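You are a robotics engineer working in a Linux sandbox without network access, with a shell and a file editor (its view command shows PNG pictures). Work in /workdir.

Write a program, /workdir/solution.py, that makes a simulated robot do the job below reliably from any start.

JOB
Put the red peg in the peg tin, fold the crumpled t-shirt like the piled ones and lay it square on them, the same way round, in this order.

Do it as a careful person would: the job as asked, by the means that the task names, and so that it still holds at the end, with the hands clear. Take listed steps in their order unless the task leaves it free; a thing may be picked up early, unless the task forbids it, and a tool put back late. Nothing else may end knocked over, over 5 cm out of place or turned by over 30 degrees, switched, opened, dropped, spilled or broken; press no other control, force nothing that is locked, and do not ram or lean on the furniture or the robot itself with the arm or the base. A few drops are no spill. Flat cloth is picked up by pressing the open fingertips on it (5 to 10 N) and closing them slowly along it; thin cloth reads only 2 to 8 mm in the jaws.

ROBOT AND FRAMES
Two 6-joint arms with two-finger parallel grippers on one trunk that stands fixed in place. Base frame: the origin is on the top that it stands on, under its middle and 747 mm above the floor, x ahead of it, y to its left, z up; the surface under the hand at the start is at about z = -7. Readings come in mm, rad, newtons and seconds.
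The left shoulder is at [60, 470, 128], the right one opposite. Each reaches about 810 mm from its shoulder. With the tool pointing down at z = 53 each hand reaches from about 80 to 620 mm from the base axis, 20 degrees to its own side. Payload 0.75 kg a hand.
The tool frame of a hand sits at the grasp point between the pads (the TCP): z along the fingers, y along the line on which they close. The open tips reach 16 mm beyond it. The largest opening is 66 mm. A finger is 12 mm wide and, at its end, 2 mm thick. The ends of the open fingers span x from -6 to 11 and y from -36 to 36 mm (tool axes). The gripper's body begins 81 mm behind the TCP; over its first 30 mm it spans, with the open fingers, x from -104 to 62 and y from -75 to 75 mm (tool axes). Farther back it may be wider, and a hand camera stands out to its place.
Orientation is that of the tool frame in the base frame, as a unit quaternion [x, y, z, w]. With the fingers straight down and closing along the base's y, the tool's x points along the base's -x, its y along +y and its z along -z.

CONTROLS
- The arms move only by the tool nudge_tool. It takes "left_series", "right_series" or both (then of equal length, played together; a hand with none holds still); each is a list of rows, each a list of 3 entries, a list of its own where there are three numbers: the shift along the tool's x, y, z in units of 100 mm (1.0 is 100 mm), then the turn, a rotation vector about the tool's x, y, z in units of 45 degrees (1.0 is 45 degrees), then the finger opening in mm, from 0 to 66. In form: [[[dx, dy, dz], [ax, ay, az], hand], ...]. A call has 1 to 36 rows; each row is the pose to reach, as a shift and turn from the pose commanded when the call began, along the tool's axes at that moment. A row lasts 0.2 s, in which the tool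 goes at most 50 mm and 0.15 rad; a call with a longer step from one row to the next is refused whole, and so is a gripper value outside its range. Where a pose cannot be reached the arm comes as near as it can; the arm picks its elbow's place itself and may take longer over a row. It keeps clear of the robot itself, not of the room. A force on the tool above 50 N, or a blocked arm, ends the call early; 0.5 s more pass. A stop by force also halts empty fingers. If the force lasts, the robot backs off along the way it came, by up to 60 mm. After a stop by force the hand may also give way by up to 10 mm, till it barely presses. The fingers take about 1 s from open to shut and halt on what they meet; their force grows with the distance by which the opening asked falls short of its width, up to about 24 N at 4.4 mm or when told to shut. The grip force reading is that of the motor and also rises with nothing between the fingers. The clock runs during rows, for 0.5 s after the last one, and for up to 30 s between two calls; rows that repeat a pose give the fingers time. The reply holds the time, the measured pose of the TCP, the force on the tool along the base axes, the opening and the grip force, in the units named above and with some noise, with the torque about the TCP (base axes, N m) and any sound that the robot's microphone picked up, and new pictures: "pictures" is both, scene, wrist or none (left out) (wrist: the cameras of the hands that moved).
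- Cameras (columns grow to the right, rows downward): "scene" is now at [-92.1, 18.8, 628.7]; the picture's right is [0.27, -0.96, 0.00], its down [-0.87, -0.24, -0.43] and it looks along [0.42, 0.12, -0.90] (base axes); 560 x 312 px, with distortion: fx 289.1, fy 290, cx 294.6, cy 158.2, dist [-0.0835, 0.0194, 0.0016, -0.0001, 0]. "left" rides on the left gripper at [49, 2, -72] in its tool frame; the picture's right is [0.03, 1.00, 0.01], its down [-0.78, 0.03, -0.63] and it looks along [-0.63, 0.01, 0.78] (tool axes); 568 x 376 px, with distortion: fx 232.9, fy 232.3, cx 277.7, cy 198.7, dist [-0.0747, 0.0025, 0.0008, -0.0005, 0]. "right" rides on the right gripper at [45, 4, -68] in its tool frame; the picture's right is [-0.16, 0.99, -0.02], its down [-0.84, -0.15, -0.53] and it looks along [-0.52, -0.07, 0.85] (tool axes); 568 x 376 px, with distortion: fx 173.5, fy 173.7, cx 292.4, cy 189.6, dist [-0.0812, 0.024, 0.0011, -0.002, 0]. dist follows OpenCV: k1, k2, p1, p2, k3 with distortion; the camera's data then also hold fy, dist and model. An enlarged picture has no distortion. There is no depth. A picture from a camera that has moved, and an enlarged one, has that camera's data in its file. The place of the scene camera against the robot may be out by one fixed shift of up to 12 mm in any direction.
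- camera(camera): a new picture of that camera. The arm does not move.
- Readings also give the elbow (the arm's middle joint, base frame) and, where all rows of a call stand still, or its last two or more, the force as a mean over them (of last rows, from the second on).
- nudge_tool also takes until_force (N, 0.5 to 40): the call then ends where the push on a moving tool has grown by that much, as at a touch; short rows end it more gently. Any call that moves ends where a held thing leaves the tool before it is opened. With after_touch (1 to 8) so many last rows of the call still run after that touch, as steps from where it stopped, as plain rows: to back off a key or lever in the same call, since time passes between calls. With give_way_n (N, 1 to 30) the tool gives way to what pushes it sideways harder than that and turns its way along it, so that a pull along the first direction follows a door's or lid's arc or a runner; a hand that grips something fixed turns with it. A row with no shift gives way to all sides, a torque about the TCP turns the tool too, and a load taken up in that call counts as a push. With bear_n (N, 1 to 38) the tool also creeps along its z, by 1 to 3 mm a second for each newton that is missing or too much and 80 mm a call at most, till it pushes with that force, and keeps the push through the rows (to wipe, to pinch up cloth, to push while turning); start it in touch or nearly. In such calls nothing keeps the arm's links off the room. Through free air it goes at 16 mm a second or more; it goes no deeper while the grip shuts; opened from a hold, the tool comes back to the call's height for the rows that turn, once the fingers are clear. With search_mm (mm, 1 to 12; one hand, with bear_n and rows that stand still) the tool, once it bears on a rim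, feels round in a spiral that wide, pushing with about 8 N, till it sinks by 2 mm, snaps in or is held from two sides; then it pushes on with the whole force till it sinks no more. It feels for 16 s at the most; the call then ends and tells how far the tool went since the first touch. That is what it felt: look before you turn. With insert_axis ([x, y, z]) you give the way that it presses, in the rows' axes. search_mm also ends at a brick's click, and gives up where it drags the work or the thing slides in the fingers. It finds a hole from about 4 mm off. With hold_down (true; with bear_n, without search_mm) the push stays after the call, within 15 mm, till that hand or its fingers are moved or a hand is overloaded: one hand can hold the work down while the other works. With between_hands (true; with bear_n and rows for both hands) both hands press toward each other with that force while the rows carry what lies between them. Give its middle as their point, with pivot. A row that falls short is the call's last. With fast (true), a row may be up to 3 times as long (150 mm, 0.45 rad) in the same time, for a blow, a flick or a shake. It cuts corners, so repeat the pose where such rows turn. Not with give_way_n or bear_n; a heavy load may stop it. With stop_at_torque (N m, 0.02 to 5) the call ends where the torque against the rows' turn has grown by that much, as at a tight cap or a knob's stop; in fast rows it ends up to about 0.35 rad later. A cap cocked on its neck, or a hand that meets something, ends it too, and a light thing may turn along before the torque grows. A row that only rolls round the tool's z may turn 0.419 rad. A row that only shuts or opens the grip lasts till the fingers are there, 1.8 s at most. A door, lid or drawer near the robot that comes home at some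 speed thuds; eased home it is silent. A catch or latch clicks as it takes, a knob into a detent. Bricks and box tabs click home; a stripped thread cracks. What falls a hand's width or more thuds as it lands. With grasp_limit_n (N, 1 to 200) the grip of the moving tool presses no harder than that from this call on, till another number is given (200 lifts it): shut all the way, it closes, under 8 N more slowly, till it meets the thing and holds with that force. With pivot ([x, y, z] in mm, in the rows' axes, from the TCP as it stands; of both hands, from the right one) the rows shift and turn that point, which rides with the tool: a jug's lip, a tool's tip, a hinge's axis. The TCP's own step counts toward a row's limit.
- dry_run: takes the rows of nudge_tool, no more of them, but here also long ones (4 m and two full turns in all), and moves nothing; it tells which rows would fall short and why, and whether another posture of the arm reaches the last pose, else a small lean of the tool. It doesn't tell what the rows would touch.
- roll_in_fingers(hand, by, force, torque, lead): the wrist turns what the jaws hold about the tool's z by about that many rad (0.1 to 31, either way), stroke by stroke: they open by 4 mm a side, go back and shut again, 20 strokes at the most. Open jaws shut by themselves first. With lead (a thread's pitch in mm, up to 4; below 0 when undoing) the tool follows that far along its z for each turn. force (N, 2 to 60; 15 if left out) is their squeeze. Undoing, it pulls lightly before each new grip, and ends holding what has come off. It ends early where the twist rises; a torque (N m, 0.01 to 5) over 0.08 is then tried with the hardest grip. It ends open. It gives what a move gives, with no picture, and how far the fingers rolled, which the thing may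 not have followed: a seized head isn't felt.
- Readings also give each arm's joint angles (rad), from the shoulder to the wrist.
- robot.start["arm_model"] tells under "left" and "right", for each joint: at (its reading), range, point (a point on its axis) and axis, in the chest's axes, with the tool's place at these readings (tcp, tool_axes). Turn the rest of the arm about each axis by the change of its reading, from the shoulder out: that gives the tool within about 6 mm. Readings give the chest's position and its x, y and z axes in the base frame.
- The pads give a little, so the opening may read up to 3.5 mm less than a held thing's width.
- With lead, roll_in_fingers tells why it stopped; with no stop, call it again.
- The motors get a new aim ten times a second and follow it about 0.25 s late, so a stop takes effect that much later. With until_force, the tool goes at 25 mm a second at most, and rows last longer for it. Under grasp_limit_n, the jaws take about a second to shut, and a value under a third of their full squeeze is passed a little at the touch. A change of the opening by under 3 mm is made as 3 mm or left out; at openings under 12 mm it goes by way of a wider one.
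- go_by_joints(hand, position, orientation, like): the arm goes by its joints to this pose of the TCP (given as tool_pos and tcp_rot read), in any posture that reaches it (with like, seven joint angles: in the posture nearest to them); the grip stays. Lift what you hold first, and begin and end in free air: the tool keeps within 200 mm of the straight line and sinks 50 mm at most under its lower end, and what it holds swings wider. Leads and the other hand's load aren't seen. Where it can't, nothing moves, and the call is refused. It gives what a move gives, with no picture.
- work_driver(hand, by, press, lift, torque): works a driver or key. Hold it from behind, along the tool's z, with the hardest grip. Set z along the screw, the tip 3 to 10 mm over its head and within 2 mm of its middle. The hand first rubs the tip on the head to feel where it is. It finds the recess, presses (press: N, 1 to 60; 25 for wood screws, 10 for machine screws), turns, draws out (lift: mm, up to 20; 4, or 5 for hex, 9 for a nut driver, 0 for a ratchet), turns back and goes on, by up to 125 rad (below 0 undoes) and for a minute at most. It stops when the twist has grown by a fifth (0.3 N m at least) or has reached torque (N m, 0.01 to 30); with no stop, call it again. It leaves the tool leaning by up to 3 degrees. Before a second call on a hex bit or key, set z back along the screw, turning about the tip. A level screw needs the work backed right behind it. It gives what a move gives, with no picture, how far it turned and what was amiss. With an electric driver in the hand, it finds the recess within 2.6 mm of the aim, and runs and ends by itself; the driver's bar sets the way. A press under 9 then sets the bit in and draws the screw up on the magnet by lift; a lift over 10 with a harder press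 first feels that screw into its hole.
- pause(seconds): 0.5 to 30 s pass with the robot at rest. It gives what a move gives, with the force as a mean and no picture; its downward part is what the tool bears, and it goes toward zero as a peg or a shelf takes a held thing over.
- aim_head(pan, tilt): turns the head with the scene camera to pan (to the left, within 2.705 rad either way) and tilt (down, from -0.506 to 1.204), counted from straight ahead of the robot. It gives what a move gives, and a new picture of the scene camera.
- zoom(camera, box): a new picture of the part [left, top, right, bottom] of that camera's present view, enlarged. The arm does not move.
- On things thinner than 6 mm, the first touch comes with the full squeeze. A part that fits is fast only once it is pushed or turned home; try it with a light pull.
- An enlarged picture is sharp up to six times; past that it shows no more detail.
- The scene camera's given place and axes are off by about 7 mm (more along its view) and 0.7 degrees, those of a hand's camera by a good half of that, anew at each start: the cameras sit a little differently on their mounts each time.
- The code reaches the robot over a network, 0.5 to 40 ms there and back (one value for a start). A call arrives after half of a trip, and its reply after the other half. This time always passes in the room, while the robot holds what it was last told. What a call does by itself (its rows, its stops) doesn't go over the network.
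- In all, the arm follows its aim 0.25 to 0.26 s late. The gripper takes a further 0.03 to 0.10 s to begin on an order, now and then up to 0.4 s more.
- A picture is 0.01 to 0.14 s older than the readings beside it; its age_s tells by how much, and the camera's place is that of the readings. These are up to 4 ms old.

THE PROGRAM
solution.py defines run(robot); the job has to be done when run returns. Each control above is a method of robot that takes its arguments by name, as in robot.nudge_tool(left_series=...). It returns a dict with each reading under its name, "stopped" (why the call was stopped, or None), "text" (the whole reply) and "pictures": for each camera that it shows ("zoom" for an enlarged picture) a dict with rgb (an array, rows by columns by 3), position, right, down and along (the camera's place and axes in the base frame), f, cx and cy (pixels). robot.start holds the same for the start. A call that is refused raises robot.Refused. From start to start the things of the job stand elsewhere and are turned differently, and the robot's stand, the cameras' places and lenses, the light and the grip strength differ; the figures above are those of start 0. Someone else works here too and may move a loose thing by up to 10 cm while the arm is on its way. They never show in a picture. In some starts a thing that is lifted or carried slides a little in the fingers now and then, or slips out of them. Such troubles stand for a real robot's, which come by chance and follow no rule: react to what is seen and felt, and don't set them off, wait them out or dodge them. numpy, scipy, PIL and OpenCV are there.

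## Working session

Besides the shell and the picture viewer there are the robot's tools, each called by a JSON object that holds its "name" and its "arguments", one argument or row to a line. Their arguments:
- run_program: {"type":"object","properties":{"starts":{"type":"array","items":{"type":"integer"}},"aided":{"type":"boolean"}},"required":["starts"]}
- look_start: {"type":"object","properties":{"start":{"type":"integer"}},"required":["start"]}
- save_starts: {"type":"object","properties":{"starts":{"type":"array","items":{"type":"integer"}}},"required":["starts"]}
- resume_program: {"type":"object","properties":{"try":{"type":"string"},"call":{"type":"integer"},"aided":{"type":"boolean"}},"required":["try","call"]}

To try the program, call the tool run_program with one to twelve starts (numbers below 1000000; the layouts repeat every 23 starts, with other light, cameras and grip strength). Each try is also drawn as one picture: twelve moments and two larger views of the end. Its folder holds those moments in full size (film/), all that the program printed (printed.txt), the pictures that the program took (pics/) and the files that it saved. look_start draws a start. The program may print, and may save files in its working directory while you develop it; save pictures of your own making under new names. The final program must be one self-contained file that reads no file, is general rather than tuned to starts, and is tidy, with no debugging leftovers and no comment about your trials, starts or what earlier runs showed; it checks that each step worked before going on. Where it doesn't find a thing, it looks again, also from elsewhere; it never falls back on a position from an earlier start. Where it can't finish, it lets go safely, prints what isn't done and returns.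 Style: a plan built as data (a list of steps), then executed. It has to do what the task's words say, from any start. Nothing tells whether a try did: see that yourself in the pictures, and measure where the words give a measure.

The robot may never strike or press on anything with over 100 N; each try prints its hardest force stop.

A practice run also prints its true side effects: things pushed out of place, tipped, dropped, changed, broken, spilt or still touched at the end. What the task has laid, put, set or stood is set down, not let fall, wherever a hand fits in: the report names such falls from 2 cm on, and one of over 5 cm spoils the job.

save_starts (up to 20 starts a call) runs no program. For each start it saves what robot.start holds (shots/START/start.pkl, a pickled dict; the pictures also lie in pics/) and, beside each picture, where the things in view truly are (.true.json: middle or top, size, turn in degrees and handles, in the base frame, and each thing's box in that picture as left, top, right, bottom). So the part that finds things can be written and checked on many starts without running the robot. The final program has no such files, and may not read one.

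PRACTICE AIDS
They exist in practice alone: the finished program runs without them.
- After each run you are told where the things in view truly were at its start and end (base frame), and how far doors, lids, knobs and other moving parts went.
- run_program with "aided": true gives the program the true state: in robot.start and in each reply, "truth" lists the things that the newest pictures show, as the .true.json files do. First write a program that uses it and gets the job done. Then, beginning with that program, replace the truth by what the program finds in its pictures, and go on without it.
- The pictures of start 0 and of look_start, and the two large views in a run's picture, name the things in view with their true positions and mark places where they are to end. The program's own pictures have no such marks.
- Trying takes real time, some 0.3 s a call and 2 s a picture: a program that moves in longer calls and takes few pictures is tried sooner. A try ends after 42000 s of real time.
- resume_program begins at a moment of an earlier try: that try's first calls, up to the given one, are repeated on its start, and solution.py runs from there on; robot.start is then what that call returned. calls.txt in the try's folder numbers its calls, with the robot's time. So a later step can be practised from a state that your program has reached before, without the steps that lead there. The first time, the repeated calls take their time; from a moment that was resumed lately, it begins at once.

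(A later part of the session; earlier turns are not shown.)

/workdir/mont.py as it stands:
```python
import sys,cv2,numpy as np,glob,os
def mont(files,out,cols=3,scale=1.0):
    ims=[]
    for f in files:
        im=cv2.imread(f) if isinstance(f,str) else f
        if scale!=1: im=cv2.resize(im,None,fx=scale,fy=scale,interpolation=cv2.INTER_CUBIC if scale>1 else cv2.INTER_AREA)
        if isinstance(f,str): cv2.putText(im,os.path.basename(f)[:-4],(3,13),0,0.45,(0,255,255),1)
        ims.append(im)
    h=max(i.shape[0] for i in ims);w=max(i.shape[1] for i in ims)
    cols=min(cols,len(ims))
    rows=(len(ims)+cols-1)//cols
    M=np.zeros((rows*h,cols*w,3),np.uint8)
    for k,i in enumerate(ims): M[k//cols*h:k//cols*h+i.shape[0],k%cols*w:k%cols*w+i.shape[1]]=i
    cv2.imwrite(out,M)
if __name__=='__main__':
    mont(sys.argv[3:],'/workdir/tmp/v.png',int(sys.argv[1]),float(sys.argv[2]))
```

View /workdir/tmp/v.png

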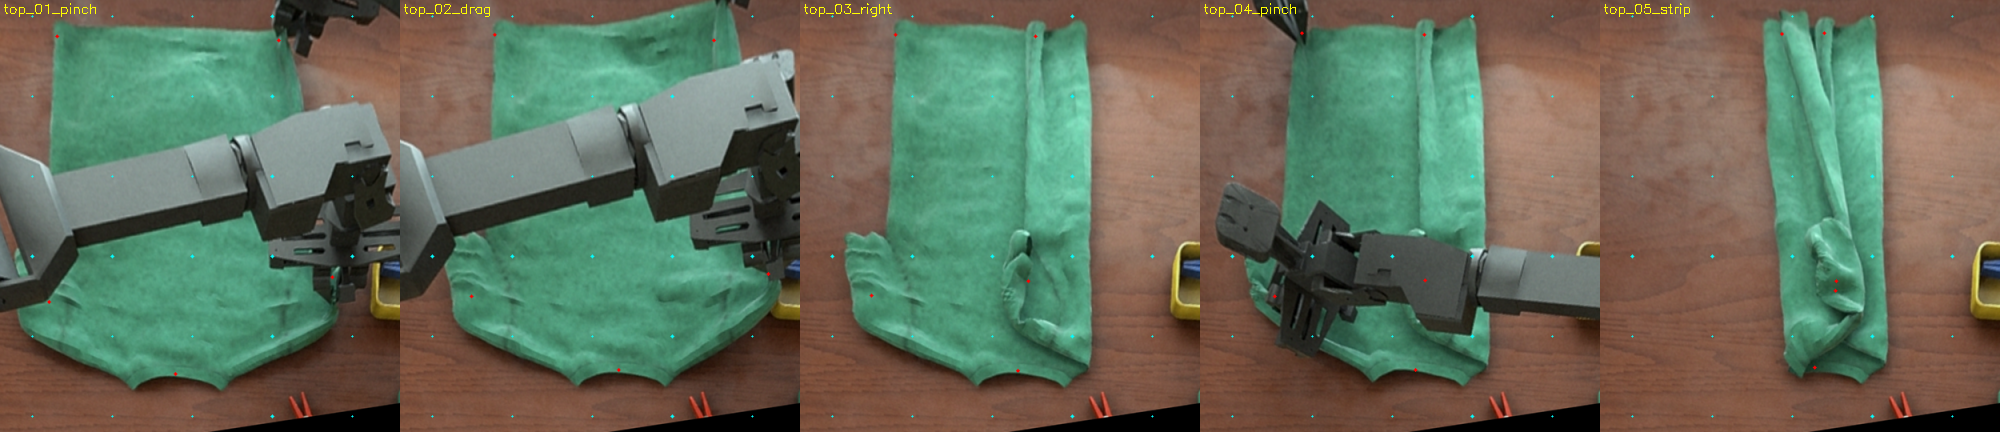

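```bash
cd /workdir; ls; ls dev src tmp
```

```text
aims
dev
mk0.sh
mont.py
pics
queue
runs
shots
solution.py
src
start0
tmp
dev:
dbg0.py
e1.py
e10.py
e2.py
e3.py
e4.py
e5.py
e6.py
e7.py
e8.py
e9.py
lib0.py

src:
00_head.py
10_motion.py

tmp:
a.py
c.py
k.py
log.txt
m0.png
m1.png
tab.py
top.txt
v.png
v2.png
```

```bash
cd /workdir; cat src/00_head.py src/10_motion.py; cat dev/dbg0.py; cat mk0.sh
```

```text
"""Put the red peg in its tin, fold the crumpled t-shirt and lay it on the pile."""

from collections import namedtuple

import cv2
import numpy as np
from scipy.optimize import least_squares
from scipy.spatial.transform import Rotation


# ---------------------------------------------------------------- geometry

HANDS = ("left", "right")
SIDE = {"left": 1.0, "right": -1.0}
UP = np.array([0.0, 0.0, 1.0])
FINGERS_DOWN = Rotation.from_quat([0, 1, 0, 0])
TIP = 16.0  # from the TCP to the fingertips
WIDE = 66.0  # largest opening
ROW_S = 0.2


class Trouble(Exception):
    """A step did not work."""


def vec(*values):
    return np.array(values, float)


def unit(v):
    v = np.asarray(v, float)
    return v / max(np.linalg.norm(v), 1e-9)


def at(xy, z):
    return vec(xy[0], xy[1], z)


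def heading(v):
    return np.degrees(np.arctan2(v[1], v[0]))


def direction(degrees):
    return vec(np.cos(np.radians(degrees)), np.sin(np.radians(degrees)))


def wrap(degrees, period=360.0):
    return (degrees + period / 2) % period - period / 2


def pointing(yaw, lean=0.0, toward=None):
    """Fingers down, closing across the heading `yaw`, with the tips leaned to the heading `toward`."""
    d = direction(yaw if toward is None else toward)
    tilt = Rotation.from_rotvec(np.radians(lean) * vec(d[1], -d[0], 0))
    return tilt * Rotation.from_euler("z", yaw, degrees=True) * FINGERS_DOWN


# ---------------------------------------------------------------- arms

Way = namedtuple("Way", "tip rot opening", defaults=(None, None, None))
Posture = namedtuple("Posture", "stretch roll bend spin")


class Arms:
    """Moves the fingertips through poses given in the base frame."""

    def __init__(self, robot):
        self.robot = robot
        self.reading = robot.start
        self.shoulder, self.links, self.aim = {}, {}, {}
        for hand in HANDS:
            model = robot.start["arm_model"][hand]
            chain = np.array([model["point"][i] for i in (1, 3, 5)] + [model["tcp"]])
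            self.shoulder[hand] = chain[0] + robot.start["chest position"]
            self.links[hand] = np.linalg.norm(np.diff(chain, axis=0), axis=1)
            self.aim[hand] = Way(self.tip(hand), self.rot(hand), min(self.opening(hand), WIDE))

    def rot(self, hand):
        return Rotation.from_quat(self.reading[hand + "_tcp_rot"])

    def tip(self, hand):
        return self.reading[hand + "_tool_pos"] + TIP * self.rot(hand).apply(UP)

    def opening(self, hand):
        return self.reading[hand + "_opening"]

    def bearing(self, hand, point):
        """Heading from the shoulder to a point."""
        return heading(np.asarray(point[:2]) - self.shoulder[hand][:2])

    def posture(self, hand, tip, rot):
        """Stretch of the arm (1 is straight) and its wrist angles in a pose, elbow up."""
        upper, fore, palm = self.links[hand]
        _, across, along = rot.as_matrix().T
        wrist = tip - (palm + TIP) * along - self.shoulder[hand]
        span = np.linalg.norm(wrist)
        out = unit(at(wrist, 0))
        hinge = np.cross(UP, out)
        rise = np.arcsin(wrist[2] / span) + np.arccos(
            np.clip((upper**2 + span**2 - fore**2) / (2 * upper * span), -1, 1))
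        forearm = unit(wrist - upper * (np.cos(rise) * out + np.sin(rise) * UP))
        axis = unit(np.cross(forearm, along))
        return Posture(span / (upper + fore),
                       np.arctan2(np.cross(hinge, axis) @ forearm, hinge @ axis),
                       np.arccos(np.clip(forearm @ along, -1, 1)),
                       np.arctan2(np.cross(axis, across) @ along, axis @ across))

    def reaches(self, hand, tip, rot):
        p = self.posture(hand, tip, rot)
        return p.stretch < 0.965 and abs(p.roll) < 2.4 and 0.3 < p.bend < 2.05 and abs(p.spin) < 2.8

    def leaning(self, hand, tip, yaw=None, least=0.0):
        """The pose with the smallest lean away from the shoulder that reaches `tip`."""
        tip = np.asarray(tip, float)
        toward = self.bearing(hand, tip)
        for lean in np.arange(least, 100, 2.0):
            rot = pointing(toward if yaw is None else yaw, lean, toward)
            if self.reaches(hand, tip, rot):
                return Way(tip, rot)
        raise Trouble(f"the {hand} hand cannot reach {np.round(tip)}")

    def move(self, ways, speed=220.0, **options):
        """Go through waypoints ({hand: Way or list of Ways}); unset fields stay as they are."""
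        ways = {h: w if isinstance(w, list) else [w] for h, w in ways.items()}
        now = {h: self.aim[h] for h in ways}
        rows = []
        for leg in zip(*ways.values()):
            goal = {h: Way(*(old if new is None else new for old, new in zip(now[h], w)))
                    for h, w in zip(ways, leg)}
            shift = {h: goal[h].tip - now[h].tip for h in ways}
            turn = {h: (goal[h].rot * now[h].rot.inv()).as_rotvec() for h in ways}
            count = max(1, *(int(np.ceil(max(np.linalg.norm(shift[h]) / (speed * ROW_S),
                                             np.linalg.norm(turn[h]) / 0.145))) for h in ways))
            rows += [{h: Way(now[h].tip + part * shift[h],
                             Rotation.from_rotvec(part * turn[h]) * now[h].rot, goal[h].opening)
                      for h in ways} for part in np.arange(1, count + 1) / count]
            now = rows[-1]
        for first in range(0, len(rows), 36):
            if not self.play(rows[first:first + 36], **options):
                return False
        return True

    def play(self, rows, **options):
        """One call of nudge_tool; True if it ran to its end."""
        series = {}
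        for hand in rows[0]:
            back = self.aim[hand].rot.inv()
            series[hand + "_series"] = [
                [((back.apply(w.tip - self.aim[hand].tip - TIP * w.rot.apply(UP)) + TIP * UP) / 100).tolist(),
                 ((back * w.rot).as_rotvec() / (np.pi / 4)).tolist(), float(w.opening)]
                for w in (row[hand] for row in rows)]
        self.reading = self.robot.nudge_tool(**series, **options)
        text = self.reading["text"]
        whole = not self.reading["stopped"] and "out of reach" not in text
        for hand, last in rows[-1].items():
            if whole:
                self.aim[hand] = last
            elif "on the row's line" in text:
                start = self.aim[hand].tip
                line = unit(last.tip - start)
                self.aim[hand] = last._replace(tip=start + line * ((self.tip(hand) - start) @ line))
            else:
                self.aim[hand] = Way(self.tip(hand), self.rot(hand), last.opening)
        return whole

    def grip(self, hands, opening):
        self.move({h: Way(opening=opening) for h in hands})

    def lag(self, hand):
        """How far the fingertips rest from where they were sent."""
        return self.tip(hand) - self.aim[hand].tip

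import os,time,pickle
np.set_printoptions(precision=1,suppress=True,linewidth=200)
T0=time.time()
LOG=open('log.txt','w')
def log(*a): print(*a,file=LOG,flush=True)
def prep(robot):
    if 'left_tool_pos' not in robot.start: robot.start=robot.pause(seconds=0.5)
    if 'arm_model' not in robot.start:
        robot.start['arm_model']=pickle.load(open('/workdir/shots/0/start.pkl','rb'))['arm_model']
def shirt(r):
    for t in r.get('truth',[]):
        if t['name']=='green t-shirt': return t
def say(A,msg):
    r=A.reading
    ex=[l for l in r['text'].split('\n') if not l.startswith(('left_','right_','chest','head','t:','left joints','right joints','stops so'))]
    log(f"t={r['t']} real={time.time()-T0:.0f} {msg}",[e[:90] for e in ex])
    log('   ',*[f"{h[0]} {A.tip(h)} lag{A.lag(h)} o{r[h+'_opening']}/{r[h+'_finger_force']}" for h in HANDS])
    t=shirt(r)
    if t: log('     shirt',np.array(t['own_corners']+[t['neck']]).astype(int).tolist(),t['lies_open'],t['top_z'])
def proj0(p,P):
    d=np.asarray(P,float)-p['position']
    z=d@p['along']
    return np.stack([p['cx']+p['f']*(d@p['right'])/z,p['cy']+p['f']*(d@p['down'])/z],-1)
NS=[0]
def shot(A,name,box=[130,45,450,223],off=(-6,5),x=(640,40),y=(400,-200),s=1.25):
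    r=A.robot.zoom(camera='scene',box=box);p=r['pictures']['zoom'];t=shirt(r);NS[0]+=1
    X,Y=np.meshgrid(np.arange(x[0],x[1],-s),np.arange(y[0],y[1],-s),indexing='ij')
    uv=proj0(p,np.stack([X+off[0],Y+off[1],X*0-5],-1)).astype(np.float32)
    im=cv2.remap(p['rgb'],uv[...,0],uv[...,1],cv2.INTER_CUBIC)[:,:,::-1].copy()
    for a in range(-200,800,100):
        for c in range(-600,800,100): cv2.circle(im,(int((y[0]-c)/s),int((x[0]-a)/s)),2 if a==300 or c==0 else 1,(255,255,0),-1)
    for q in (t['own_corners']+[t['neck']] if t else ()): cv2.circle(im,(int((y[0]-q[1])/s),int((x[0]-q[0])/s)),2,(0,0,255),-1)
    cv2.imwrite(f'top_{NS[0]:02d}_{name}.png',im)
TZ=-7
def touch(A,h,xy):
    for _ in range(3):
        e=A.lag(h)
        A.move({h:Way(at(np.array(xy)-e[:2],TZ-20))},speed=25,until_force=5)
        if A.tip(h)[2]<TZ+12: break
def pinch(A,T,opening=36,hover=12):
    A.move({h:[Way(at(xy,TZ+70),R,opening),Way(at(xy,TZ+hover+10))] for h,(xy,R) in T.items()})
    A.move({h:Way(at(np.array(xy)-A.lag(h)[:2],TZ+hover)) for h,(xy,R) in T.items()});say(A,'hover')
    for h,(xy,R) in T.items(): touch(A,h,xy)
    say(A,'touch');A.grip(T,0);say(A,'shut')
def park(A,hands=HANDS):
    P={'left':(280,540,250),'right':(300,-420,250)}
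    A.move({h:[Way(A.aim[h].tip+90*UP),A.leaning(h,P[h])] for h in hands});say(A,'park')
def level(A,h,p,yaw,want=0):
    for lean in sorted(range(-44,49,4),key=lambda l:abs(l-want)):
        if A.reaches(h,at(p,70),pointing(yaw,lean)) and A.reaches(h,at(p,-10),pointing(yaw,lean)): return pointing(yaw,lean)
def arc(p,q,R0,R1,height,zend,n=6):
    rv=(R1*R0.inv()).as_rotvec();W=[]
    for i in range(1,n+1):
        a=np.pi*i/n;f=(1-np.cos(a))/2
        W.append(Way(at(vec(*p)*(1-f)+vec(*q)*f,TZ+8+height*np.sin(a)+(zend-8)*f),Rotation.from_rotvec(rv*i/n)*R0))
    return W
def job():
    for f in sorted(os.listdir('/workdir/queue')):
        try:
            os.rename('/workdir/queue/'+f,'job_'+f);print('job',f);return f
        except OSError: pass
def edgepose(A,h,p,tilt,into=0,least=25,zs=(0,60)):
    for sw in range(least,60,3):
        R=Rotation.from_euler('z',into,degrees=True)*Rotation.from_euler('y',-tilt,degrees=True)*pointing(-90*SIDE[h],sw)
        if all(A.reaches(h,at(p,z),R) for z in zs): return R
    log('no reach',h,p,tilt,A.posture(h,at(p,zs[0]),R));return R
def EP(h,tilt,sw,into=0): return Rotation.from_euler('z',into,degrees=True)*Rotation.from_euler('y',-tilt,degrees=True)*pointing(-90*SIDE[h],sw)
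_play,_init=Arms.play,Arms.__init__
def _key(r): return '/workdir/aims/%.0f_%.0f_%.0f_%.0f.pkl'%(r['t']*10,r['left_tool_pos'][0]//4,r['right_tool_pos'][0]//4,r['right_tool_pos'][2]//4)
def play(self,rows,**o):
    ok=_play(self,rows,**o)
    pickle.dump(({h:tuple(w) for h,w in self.aim.items()},self.reading['left_tool_pos'],self.reading['right_tool_pos']),open(_key(self.reading),'wb'));return ok
def init(self,robot):
    _init(self,robot)
    import glob
    r=robot.start
    for f in glob.glob('/workdir/aims/%.0f_*'%(r['t']*10))+glob.glob('/workdir/aims/%.0f_*'%(r['t']*10-5)):
        a,l,q=pickle.load(open(f,'rb'))
        if np.abs(np.array(l)-r['left_tool_pos']).max()+np.abs(np.array(q)-r['right_tool_pos']).max()<2: self.aim={h:Way(*w) for h,w in a.items()};log('aim restored')
Arms.play,Arms.__init__=play,init
def SC(h,spin,tilt=45,back=0,axis=0):
    """spin 0: cube toward +x; 180: flipped over forward. back: tips swung to -x"""
    s=SIDE[h]
    return Rotation.from_euler('z',axis,degrees=True)*Rotation.from_euler('x',-s*tilt,degrees=True)*Rotation.from_euler('y',back,degrees=True)*pointing(s*spin)
def bear(A,h,shifts,n=4):
    a=A.aim[h]
    A.play([{h:a._replace(tip=a.tip+s)} for s in shifts],bear_n=n,insert_axis=a.rot.inv().apply(-UP).tolist())
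    A.aim[h]=A.aim[h]._replace(tip=at(A.aim[h].tip,A.tip(h)[2]-6))
def low(A,h):
    y=A.rot(h).apply([0,1,0]);return A.tip(h)-np.sign(y[2])*y*A.opening(h)/2
def scoop(A,T,w,depth=22):
    off={}
    for h,(xy,R,d) in T.items():
        y=R.apply([0,1,0]);off[h]=np.sign(y[2])*y*w/2-14*d
    A.move({h:[Way(at(xy,TZ+70)+off[h],R,w),Way(at(xy,TZ+24)+off[h])] for h,(xy,R,d) in T.items()})
    A.move({h:Way(at(np.array(xy)-A.lag(h)[:2],TZ+12)+off[h]) for h,(xy,R,d) in T.items()});say(A,'hover')
    for h,(xy,R,d) in T.items():
        bear(A,h,[0*d]*7);log('low',low(A,h));A.robot.camera(camera=h)
        bear(A,h,[d*(14+depth+5)*i/6 for i in range(1,7)]);log('low',low(A,h));A.robot.camera(camera=h)
    A.grip(T,0);say(A,'shut')
def FL(h,toward,lean,flip,sign=-1):
    z=pointing(toward,lean).apply(UP);n=Rotation.from_euler('y',flip,degrees=True).apply(UP)
    y=-SIDE[h]*sign*unit(n-(n@z)*z)
    return Rotation.from_matrix(np.c_[np.cross(y,z),y,z])
def travel(A,h,way,flipped=False):
    p=A.posture(h,way.tip,way.rot);w=vec(p.roll,p.bend,p.spin)
    if flipped: w=vec(wrap(p.roll+np.pi,2*np.pi),-p.bend,wrap(p.spin+np.pi,2*np.pi))
    like=list(A.reading[h+'_joint angles'][:4])+(w*[-SIDE[h],1,-SIDE[h]]).tolist()
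    A.reading=A.robot.go_by_joints(hand=h,position=(way.tip-TIP*way.rot.apply(UP)).tolist(),orientation=way.rot.as_quat().tolist(),like=like)
    A.aim[h]=Way(way.tip,way.rot,A.aim[h].opening);log('like',np.round(like,2).tolist(),A.reading[h+'_joint angles']);say(A,'travel')
cat src/00_head.py src/10_motion.py dev/dbg0.py dev/$1.py > solution.py
```

```bash
cd /workdir; for f in e1 e2 e3 e5 e8 e10; do echo "#### $f"; cat dev/$f.py; done; cat tmp/c.py; cat dev/lib0.py; cat tmp/tab.py
```

```text
#### e1
def run(robot):
    b=Bot(robot)
    b.call('aim_head',pan=0.1,tilt=1.05)
    b.move(left=((175,120,150),pointing(-70),50),right=((300,-350,250),pointing(30)));b.say('above')
    b.pic();b.pic(cam='left')
    b.pinch('left',(172,120,0),pointing(-70),45)
    b.pic();b.pic(cam='left')
    b.move(left=((200,120,150),));b.say('lift');b.pic()
    b.move(left=((300,120,350),pointing(-60,45,-60)));b.say('lift');b.pic()
    b.move(left=((400,100,560),pointing(-50,80,-50)));b.say('lift');b.pic()
    b.call('aim_head',pan=0.2,tilt=0.55);b.say()
    b.call('pause',seconds=2);b.say()
    b.pic([180,0,400,160]);b.pic([180,140,400,300])
#### e2
def run(robot):
    b=Bot(robot)
    b.move(left=[((400,60,420),pointing(-50,65,-50)),((330,160,250),pointing(-50,30,-50)),((260,280,120),pointing(-50,0,-50))]);b.say('laid')
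    b.call('aim_head',pan=0.2,tilt=1.0);b.say()
    b.pic([130,60,430,227])
#### e3
def run(robot):
    b=Bot(robot)
    qpinch(b,{'left':((226,268),pointing(-45,15,-45)),'right':((229,-20),pointing(55,15,55))})
    def both(x,z,lean,y=125,w=146): return (V(x,y+w,z),pointing(-50,lean,-50)),(V(x,y-w,z),pointing(60,lean,60))
    W=[both(260,250,30),both(240,480,62)]
    b.move(left=[w[0] for w in W],right=[w[1] for w in W]);b.say('up');b.pic()
    W=[both(110,480,62)]
    b.move(left=[w[0] for w in W],right=[w[1] for w in W]);b.say('back');b.pic()
    W=[both(130,410,55),both(300,210,35),both(480,60,30),both(560,18,30)]
    b.move(left=[w[0] for w in W],right=[w[1] for w in W]);b.say('laid');b.pic()
    b.move(left=(None,None,30),right=(None,None,30));b.say('open')
    park(b)
    shot(b,'laid')
#### e5
def run(robot):
    prep(robot);A=Arms(robot)
    for h in HANDS: A.aim[h]=A.aim[h]._replace(opening=0)
    def both(x,z,lean,y=120,w=205,yaw=None): return {h:A.leaning(h,(x,y+SIDE[h]*w,z),yaw=yaw,least=lean) for h in HANDS}
    def go(*W): return A.move({h:[w[h] for w in W] for h in HANDS})
    go(both(510,350,40),both(500,280,30),both(360,130,10),both(260,50,0),both(180,15,0));say(A,'laid')
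    A.grip(HANDS,40);park(A)
    A.reading=robot.aim_head(pan=0.15,tilt=1.05);shot(A,'sleevelay')
    c=np.array(shirt(A.reading)['own_corners'])[:2,:2];v=unit(c[0]-c[1]);u=vec(v[1],-v[0]);a=heading(u)
    P={'left':c[0]-14*v-4*u,'right':c[1]+14*v-4*u}
    def level(h,p,yaw):
        for lean in sorted(range(-44,45,4),key=abs):
            if A.reaches(h,at(p,70),pointing(yaw,lean)) and A.reaches(h,at(p,-10),pointing(yaw,lean)): return pointing(yaw,lean)
    pinch(A,{h:(P[h],level(h,P[h],a)) for h in HANDS},opening=40)
    w=np.linalg.norm(P['left']-P['right'])/2-8
    ok=go(both(400,250,10,w=w,yaw=0),both(230,470,55,w=w,yaw=0),both(110,470,55,w=w,yaw=0));say(A,'up');robot.camera(camera='scene')
    if not ok: return
    go(both(150,410,50,w=w,yaw=0),both(320,200,10,w=w,yaw=0),both(490,50,0,w=w,yaw=0),both(565,3,0,w=w,yaw=0));say(A,'laid')
    A.grip(HANDS,30)
    park(A);shot(A,'laid')
#### e8
def both(A,x,y,z,flip,l,r,a=0,w=73):
    v=direction(a+90)*w
    W={h:Way(at(vec(x,y)+SIDE[h]*v,z),FL(h,*s,flip)) for h,s in zip(HANDS,(l,r))}
    log(x,y,z,[np.round(A.posture(h,W[h].tip,W[h].rot),2).tolist() for h in HANDS]);return W
UPW=[(205,128,60,50,(-110,48),(100,48)),(225,128,160,75,(-110,52),(100,52)),(260,120,270,90,(-105,52),(100,52))]
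OVER=[(230,-80,280,100,(-100,55),(115,45)),(130,-229,280,105,(-110,60),(135,30)),(-50,-229,275,100,(-130,62),(155,45),-3)]
DOWN=[(-80,-229,245,100,(-130,62),(155,48),-3),(-66,-230,215,110,(-130,62),(155,48),-3)]
LAY=[(-5,-234,175,130,(-125,58),(155,45),-3),(60,-237,120,150,(-120,52),(155,42),-3),(100,-240,70,165,(-115,48),(150,42),-3)]
def run(robot):
    prep(robot);A=Arms(robot)
    kw=dict(box=[165,55,415,235],x=(620,80),y=(340,-100),s=1)
    scoop(A,{'left':((182,224),FL('left',-95,42,46),vec(0,-1,0)),'right':((182,28),FL('right',100,45,25),vec(0,1,0))},62,22)
    shot(A,'pinch',**kw)
    def go(L): W=[both(A,*a) for a in L];return A.move({h:[w[h] for w in W] for h in HANDS})
    go(UPW);say(A,'up');robot.camera(camera='scene')
    A.reading=robot.aim_head(pan=-0.8,tilt=1.2)
    go(OVER);say(A,'over');robot.camera(camera='scene')
    go(DOWN);say(A,'touchdown');robot.camera(camera='scene')
    go(LAY);say(A,'laid');robot.camera(camera='scene')
    A.grip(HANDS,24)
    A.move({h:[Way(A.aim[h].tip+vec(15,32*SIDE[h],10)),Way(A.aim[h].tip+vec(150,32*SIDE[h],100))] for h in HANDS});say(A,'off')
    robot.camera(camera='scene');shot(A,'pile',box=[200,80,440,240],x=(230,-130),y=(-80,-400),s=0.7)
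#### e10
def run(robot):
    prep(robot);A=Arms(robot);cy=120
    for h in HANDS: A.aim[h]=A.aim[h]._replace(opening=0)
    kw=dict(box=[165,55,435,235],x=(620,80),y=(340,-160),s=1)
    A.grip(['left'],20)
    A.move({'left':[Way(A.aim['left'].tip+vec(0,15,10)),Way(A.aim['left'].tip+vec(-20,15,70))]})
    pinch(A,{'left':((250,cy-188),pointing(0))},opening=36);shot(A,'pinch',**kw)
    def nat(h,p): return A.leaning(h,p,yaw=0)
    xs={'left':250,'right':A.aim['right'].tip[0]};m={'left':188,'right':130};c2=60
    A.move({h:[nat(h,(xs[h],cy-m[h]+5,45)),nat(h,(xs[h],c2-m[h]+14,55))] for h in HANDS});say(A,'dragged');shot(A,'drag',**kw)
    def over(xs,m,s,yaw,a0=2):
        W={}
        for h in HANDS:
            r=m[h]-90
            W[h]=[A.leaning(h,(xs[h],c2+s*(90+r*np.cos(a)),TZ+12+0.92*r*np.sin(a)),yaw=yaw[h]) for a in np.linspace(0,np.pi,8)[a0:]]
        A.move(W);say(A,'folded');A.grip(HANDS,20)
        A.move({h:[Way(A.aim[h].tip+vec(0,-s*12,10)),A.leaning(h,A.aim[h].tip+vec(0,-s*12,80),yaw=yaw[h])] for h in HANDS})
        A.move({h:A.leaning(h,(330,cy+SIDE[h]*330,150)) for h in HANDS})
    over(xs,m,-1,{'left':0,'right':0},3);shot(A,'right',**kw)
    t=shirt(A.reading);c=t['own_corners'][0];c2=(c[1]-150+t['neck'][1]-5)/2
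    P={'left':(c[0]-6,c[1]-5),'right':(t['neck'][0]+98,t['neck'][1]-5+185)}
    pinch(A,{'left':(P['left'],level(A,'left',P['left'],0)),'right':(P['right'],A.leaning('right',at(P['right'],60)).rot)},opening=32);shot(A,'pinch',**kw)
    over({h:P[h][0] for h in HANDS},{'left':145,'right':185},1,{'left':0,'right':None},1);shot(A,'strip',**kw)
import sys; sys.path[:0]=['dev','.']
from lib0 import *
import mont
from scipy.optimize import least_squares
def find_tip(pic,P,R):
    """wedge template"""
    z,y=R.apply([0,0,1]),R.apply([0,1,0]);tip=P+16*z
    u0=project(pic,tip)
    f=cv2.GaussianBlur(pic['rgb'].astype(np.float32),(0,0),1.0)
    warm=(f[...,0]-f[...,2])
    K=np.zeros((161,161),np.float32)
    def poly(pts): return np.round((project(pic,np.array(pts))-u0+80)*16).astype(np.int32)
    w=np.zeros((161,161),np.uint8)
    cv2.fillPoly(w,[poly([tip+1.5*y,tip-22*z+SL*22*y+1.5*y,tip-22*z-SL*22*y-1.5*y,tip-1.5*y])],1,shift=4)
    big=np.zeros_like(w);cv2.fillPoly(big,[poly([tip+1.5*y,tip-60*z+(SL*60+1.5)*y,tip-60*z-(SL*60+1.5)*y,tip-1.5*y])],1,shift=4)
    ring=(cv2.dilate(w,cv2.getStructuringElement(2,(17,17)))>0)&(big==0)
    inner=(w>0)&(cv2.erode(big,cv2.getStructuringElement(2,(17,17)))==0)
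    K[ring]=1/ring.sum();K[inner]=-1/inner.sum()
    S=cv2.filter2D(warm,-1,K)
    v,u=np.unravel_index(S.argmax(),S.shape)
    return V(u,v),S.max()/(np.percentile(warm,80)-np.percentile(warm,5))
SL=0.48
ims=[]
for s in [0,5,6,7,8,12,19,20]:
    shots,views,tr=pickle.load(open(f'runs/014_start{s}/log.pkl','rb'))
    D=[]
    for i,(h,tag,P,Q,J,pic) in enumerate(shots):
        R=Rot.from_quat(Q);uv,sc=find_tip(pic,P,R)
        D.append((h,tag,P+16*R.apply([0,0,1]),pic,uv,sc))
        if i in(1,4,7,19,21,24,30,40):
            im=pic['rgb'][:,:,::-1].copy();cv2.circle(im,tuple(uv.astype(int)),3,(0,255,255),-1);ims.append(im[20:280,120:440])
    def res(x,raw=False):
        out=[];E=Rot.from_rotvec(x[3:6]/1000)
        for h,tag,T,pic,uv,sc in D:
            q=dict(pic,position=pic['position']+x[:3],**{k:E.apply(pic[k]) for k in('right','down','along')})
            T=T+(x[6:9] if h=='left' else -x[6:9])
            out.append((project(q,T)-uv)*((T-q['position'])@q['along'])/q['f'])
        if raw: return np.array(out)
        return np.r_[np.ravel(out)/2,x[:3]/10,x[3:6]/12,x[6:9]/3]
    x=least_squares(res,np.zeros(9),loss='soft_l1').x
    e=np.linalg.norm(res(x,1),axis=1)
    print(s,x,'raw',np.median(np.linalg.norm(res(0*x,1),axis=1)).round(1),'minscore',min(d[5] for d in D).round(2));print('   ',e.round().astype(int))
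mont.mont(ims,'tmp/v.png',8,0.55)
import numpy as np, cv2, pickle, time, os, json
from scipy.spatial.transform import Rotation as Rot, Slerp
np.set_printoptions(precision=1,suppress=True,linewidth=200)
HANDS=('left','right')
DOWN=Rot.from_quat([0,1,0,0])
SH={'left':np.array([60,470,128.]),'right':np.array([60,-470,128.])}
def V(*a): return np.array(a,float)
def unit(v): v=np.asarray(v,float); return v/np.linalg.norm(v)
def pointing(yaw=0,lean=0,toward=0):
    """degrees; fingers down, turned by yaw about z, then tips leaned toward azimuth"""
    t=np.radians(toward)
    return Rot.from_rotvec(np.radians(lean)*V(np.sin(t),-np.cos(t),0))*Rot.from_euler('z',yaw,degrees=True)*DOWN
def azim(h,p): return np.degrees(np.arctan2(p[1]-SH[h][1],p[0]-SH[h][0]))
def project(p,P):
    d=np.asarray(P,float)-p['position']
    z=d@p['along'];x=d@p['right']/z;y=d@p['down']/z
    if 'dist' in p:
        k1,k2,p1,p2,k3=p['dist'];r=x*x+y*y;g=1+k1*r+k2*r*r
        x,y=x*g+2*p1*x*y+p2*(r+2*x*x),y*g+p1*(r+2*y*y)+2*p2*x*y
    return np.stack([p['cx']+p['f']*x,p['cy']+p.get('fy',p['f'])*y],-1)
def joints(h,p,R,a=305.9,b=300.,c=199.7):
    z=R.apply([0,0,1]);w=V(*p)-c*z-SH[h]
    r=np.hypot(w[0],w[1]);d=np.linalg.norm(w);out=V(w[0]/r,w[1]/r,0);side=V(-out[1],out[0],0)
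    el=np.arctan2(w[2],r)+np.arccos(np.clip((a*a+d*d-b*b)/(2*a*d),-1,1))
    e=a*(np.cos(el)*out+V(0,0,np.sin(el)));f=unit(w-e)
    ax=np.cross(f,z);s=np.sign(ax@side);bend=s*np.arccos(f@z);ax=unit(ax)*s
    roll=np.arctan2(np.cross(side,ax)@f,side@ax)
    y=R.apply([0,1,0]);spin=np.arctan2(np.cross(ax,y)@z,ax@y)
    return d,roll,bend,spin
def inplane(h,p,lean=None,spin=0):
    a=azim(h,p)
    if lean is None:
        lean=0
        while lean<90 and joints(h,p,pointing(a+spin,lean,a))[0]>580: lean+=2
    return V(*p),pointing(a+spin,lean,a)
class Bot:
    def __init__(s,robot,state=None):
        s.r=robot;s.last=robot.start;s.t0=time.time();s.n=0;s.log=[]
        if 'left_tool_pos' not in s.last: s.call('pause',seconds=0.5)
        s.cmd={};s.open={}
        for h in HANDS:
            s.sync(h); s.open[h]=s.last[h+'_opening'] if s.last[h+'_finger_force']<5 else 0
            s.open[h]=min(66,max(0,s.open[h]))
    def pos(s,h): return V(*s.last[h+'_tool_pos'])
    def rot(s,h): return Rot.from_quat(s.last[h+'_tcp_rot'])
    def sync(s,h): s.cmd[h]=(s.pos(h),s.rot(h))
    def call(s,name,**k):
        r=getattr(s.r,name)(**k);s.n+=1
        if 'left_tool_pos' in r: s.last=r
        s.reply=r
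        return r
    def shirt(s):
        for t in s.reply.get('truth',[]):
            if t['name']=='green t-shirt': return t
    def say(s,msg=''):
        r=s.last
        print(f"#{s.n} t={r['t']} real={time.time()-s.t0:.0f} {msg} stop={r['stopped']}")
        for h in HANDS: print('    ',h,s.pos(h),'err',s.pos(h)-s.cmd[h][0],np.degrees((s.rot(h)*s.cmd[h][1].inv()).as_rotvec()),'F',r[h+'_contact_force'],'open',r[h+'_opening'],r[h+'_finger_force'])
        t=s.shirt()
        if t: print('     shirt',np.array(t['own_corners']).astype(int).tolist(),t['neck'],t['lies_open'],t['top_z'])
    def move(s,speed=200,hold=0,turn=0.14,**k):
        """left/right: list of (pos,rot,opening); same number of waypoints"""
        ways={h:k.pop(h) for h in HANDS if h in k}
        ways={h:(w if isinstance(w,list) else [w]) for h,w in ways.items()}
        cur={h:(*s.cmd[h],s.open[h]) for h in ways};path={h:[] for h in ways}
        for i in range(len(next(iter(ways.values())))):
            nx={}
            for h in ways:
                w=tuple(ways[h][i])+(None,None)
                nx[h]=tuple(cur[h][j] if w[j] is None else (V(*w[j]) if j==0 else w[j]) for j in range(3))
            sp=speed[i] if isinstance(speed,list) else speed
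            n=max(1,*[int(np.ceil(max(np.linalg.norm(nx[h][0]-cur[h][0])/(sp*.2),(nx[h][1]*cur[h][1].inv()).magnitude()/turn)-1e-6)) for h in ways])
            for h in ways:
                rv=(nx[h][1]*cur[h][1].inv()).as_rotvec()
                for j in range(1,n+1):
                    f=j/n;path[h].append((cur[h][0]*(1-f)+nx[h][0]*f,Rot.from_rotvec(rv*f)*cur[h][1],cur[h][2]*(1-f)+nx[h][2]*f))
            cur=nx
        for h in ways: path[h]+= [path[h][-1]]*hold
        return s.play(path,**k)
    def play(s,path,**k):
        N=len(next(iter(path.values())))
        for h in path:
            J=np.array([joints(h,p,r) for p,r,o in path[h]])
            if J[:,0].max()>600 or J[:,2].max()>2.15 or np.abs(J[:,3]).max()>3: print('   !! reach',h,J.max(0),J.min(0))
        for a in range(0,N,36):
            args={}
            for h in path:
                p0,r0=s.cmd[h]
                args[h+'_series']=[[(r0.inv().apply(p-p0)/100).tolist(),((r0.inv()*r).as_rotvec()/(np.pi/4)).tolist(),float(np.clip(o,0,66))] for p,r,o in path[h][a:a+36]]
            r=s.call('nudge_tool',**args,**k)
            for h in path:
                e=path[h][a:a+36][-1];s.cmd[h]=e[:2];s.open[h]=e[2]
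                if r['stopped'] or 'bear_n' in k or 'out of reach' in r['text']: s.cmd[h]=(s.pos(h),e[1] if (s.rot(h)*e[1].inv()).magnitude()<.06 else s.rot(h))
            ex=[l for l in r['text'].split('\n') if not l.startswith(('left_','right_','chest','head','t:','left joints','right joints'))]
            if ex: print('   >>',ex)
            if r['stopped']: break
        return r
    def pinch(s,h,p,rot,opening=40,force=7,above=40):
        p=V(*p)
        s.move(**{h:(p+V(0,0,16+above),rot,opening)})
        s.move(**{h:(p+V(0,0,16+3),rot,opening)},speed=80);s.say('near')
        c=s.cmd[h]
        s.play({h:[(*c,opening)]*6+[(*c,o) for o in np.linspace(opening,0,9)[1:]]+[(*c,0)]*2},bear_n=force);s.say('pinched')
    def pic(s,box=None,cam='scene'):
        if box is None: return s.call('camera',camera=cam)['pictures'][cam]
        return s.call('zoom',camera=cam,box=box)['pictures']['zoom']
def top(p,z=-5,x=(650,-150),y=(450,-400),s=1.25,name=None,pts=()):
    X,Y=np.meshgrid(np.arange(x[0],x[1],-s),np.arange(y[0],y[1],-s),indexing='ij')
    uv=project(p,np.stack([X,Y,X*0+z],-1)).astype(np.float32)
    im=cv2.remap(p['rgb'],uv[...,0],uv[...,1],cv2.INTER_CUBIC)[:,:,::-1].copy()
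    for a in range(-200,800,100):
        for c in range(-600,800,100): cv2.circle(im,(int((y[0]-c)/s),int((x[0]-a)/s)),2 if a*c==0 else 1,(255,255,0),-1)
    for q in pts: cv2.circle(im,(int((y[0]-q[1])/s),int((x[0]-q[0])/s)),3,(0,0,255),-1)
    if name: cv2.imwrite(name,im)
    return im
def shot(b,name,box=[110,40,470,241]):
    p=b.pic(box);t=b.shirt()
    top(p,x=(650,30),y=(400,-250),name=f'top_{b.n:03d}_{name}.png',pts=t['own_corners']+[t['neck']] if t else ())
TZ=-7
def qpinch(b,targets,opening=36,depth=10,above=50):
    """targets: hand -> (xy, rot); tips at xy"""
    P={h:V(xy[0],xy[1],TZ)-16*R.apply([0,0,1]) for h,(xy,R) in targets.items()}
    b.move(**{h:[(P[h]+V(0,0,above+40),targets[h][1],opening),(P[h]+V(0,0,25),)] for h in P},speed=240);b.say('above')
    for h in P:
        e=b.pos(h)-b.cmd[h][0];b.cmd[h]=(b.cmd[h][0]+e,b.cmd[h][1])
    b.move(**{h:(P[h]-V(0,0,depth),) for h in P},speed=60);b.say('pressed')
    b.move(**{h:(None,None,0) for h in P});b.say('shut')
def park(b):
    b.move(left=[(b.cmd['left'][0]+V(0,0,90),),inplane('left',(300,520,260),0)],right=[(b.cmd['right'][0]+V(0,0,90),),inplane('right',(300,-420,260),0)],speed=240);b.say('away')
import json,numpy as np,pickle,os
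for i in sorted(map(int,os.listdir('shots'))):
    T={}
    for c in ['scene','left','right']:
        for t in json.load(open(f'shots/{i}/pics/000_{c}.true.json'))['things']:
            if 'centre' in t: T.setdefault(t['name'],[]).append(t)
    nm=[k for k in T if k.endswith('t-shirt') and not k.startswith('folded')][0]
    s=T[nm][0]
    oc=np.array(s['own_corners']);n=np.array(s['neck']);c=np.array(s['centre'])
    d=n-oc[3]; a=np.arctan2(d[1],d[0])
    R=np.array([[np.cos(a),np.sin(a)],[-np.sin(a),np.cos(a)]])
    p=pickle.load(open(f'shots/{i}/start.pkl','rb'))['pictures']
    def f(n,sz=True):
        k=[k for k in T if n in k]
        if not k: return ['-']
        t=T[k[0]][0]
        return (t['centre'],t['size'] if sz else '',t['yaw'])
    e=np.abs((np.vstack([oc,n])-c)[:,:2]@R.T-np.array([[-12, -14], [53, -1], [95, 7], [-91, -37], [108, -37]])).max()
    print(i,nm,c[:2],round(np.degrees(a)),round(e),'peg',*f('red peg',0),'tin',*f('peg tin'),'pile',*f('folded',0),'bask',*f('washing basket',0),'f',round(p['scene']['f']),[k for k in T if not any(w in k for w in ['red peg','blue peg','tin','basket','green t-shirt'])])
```

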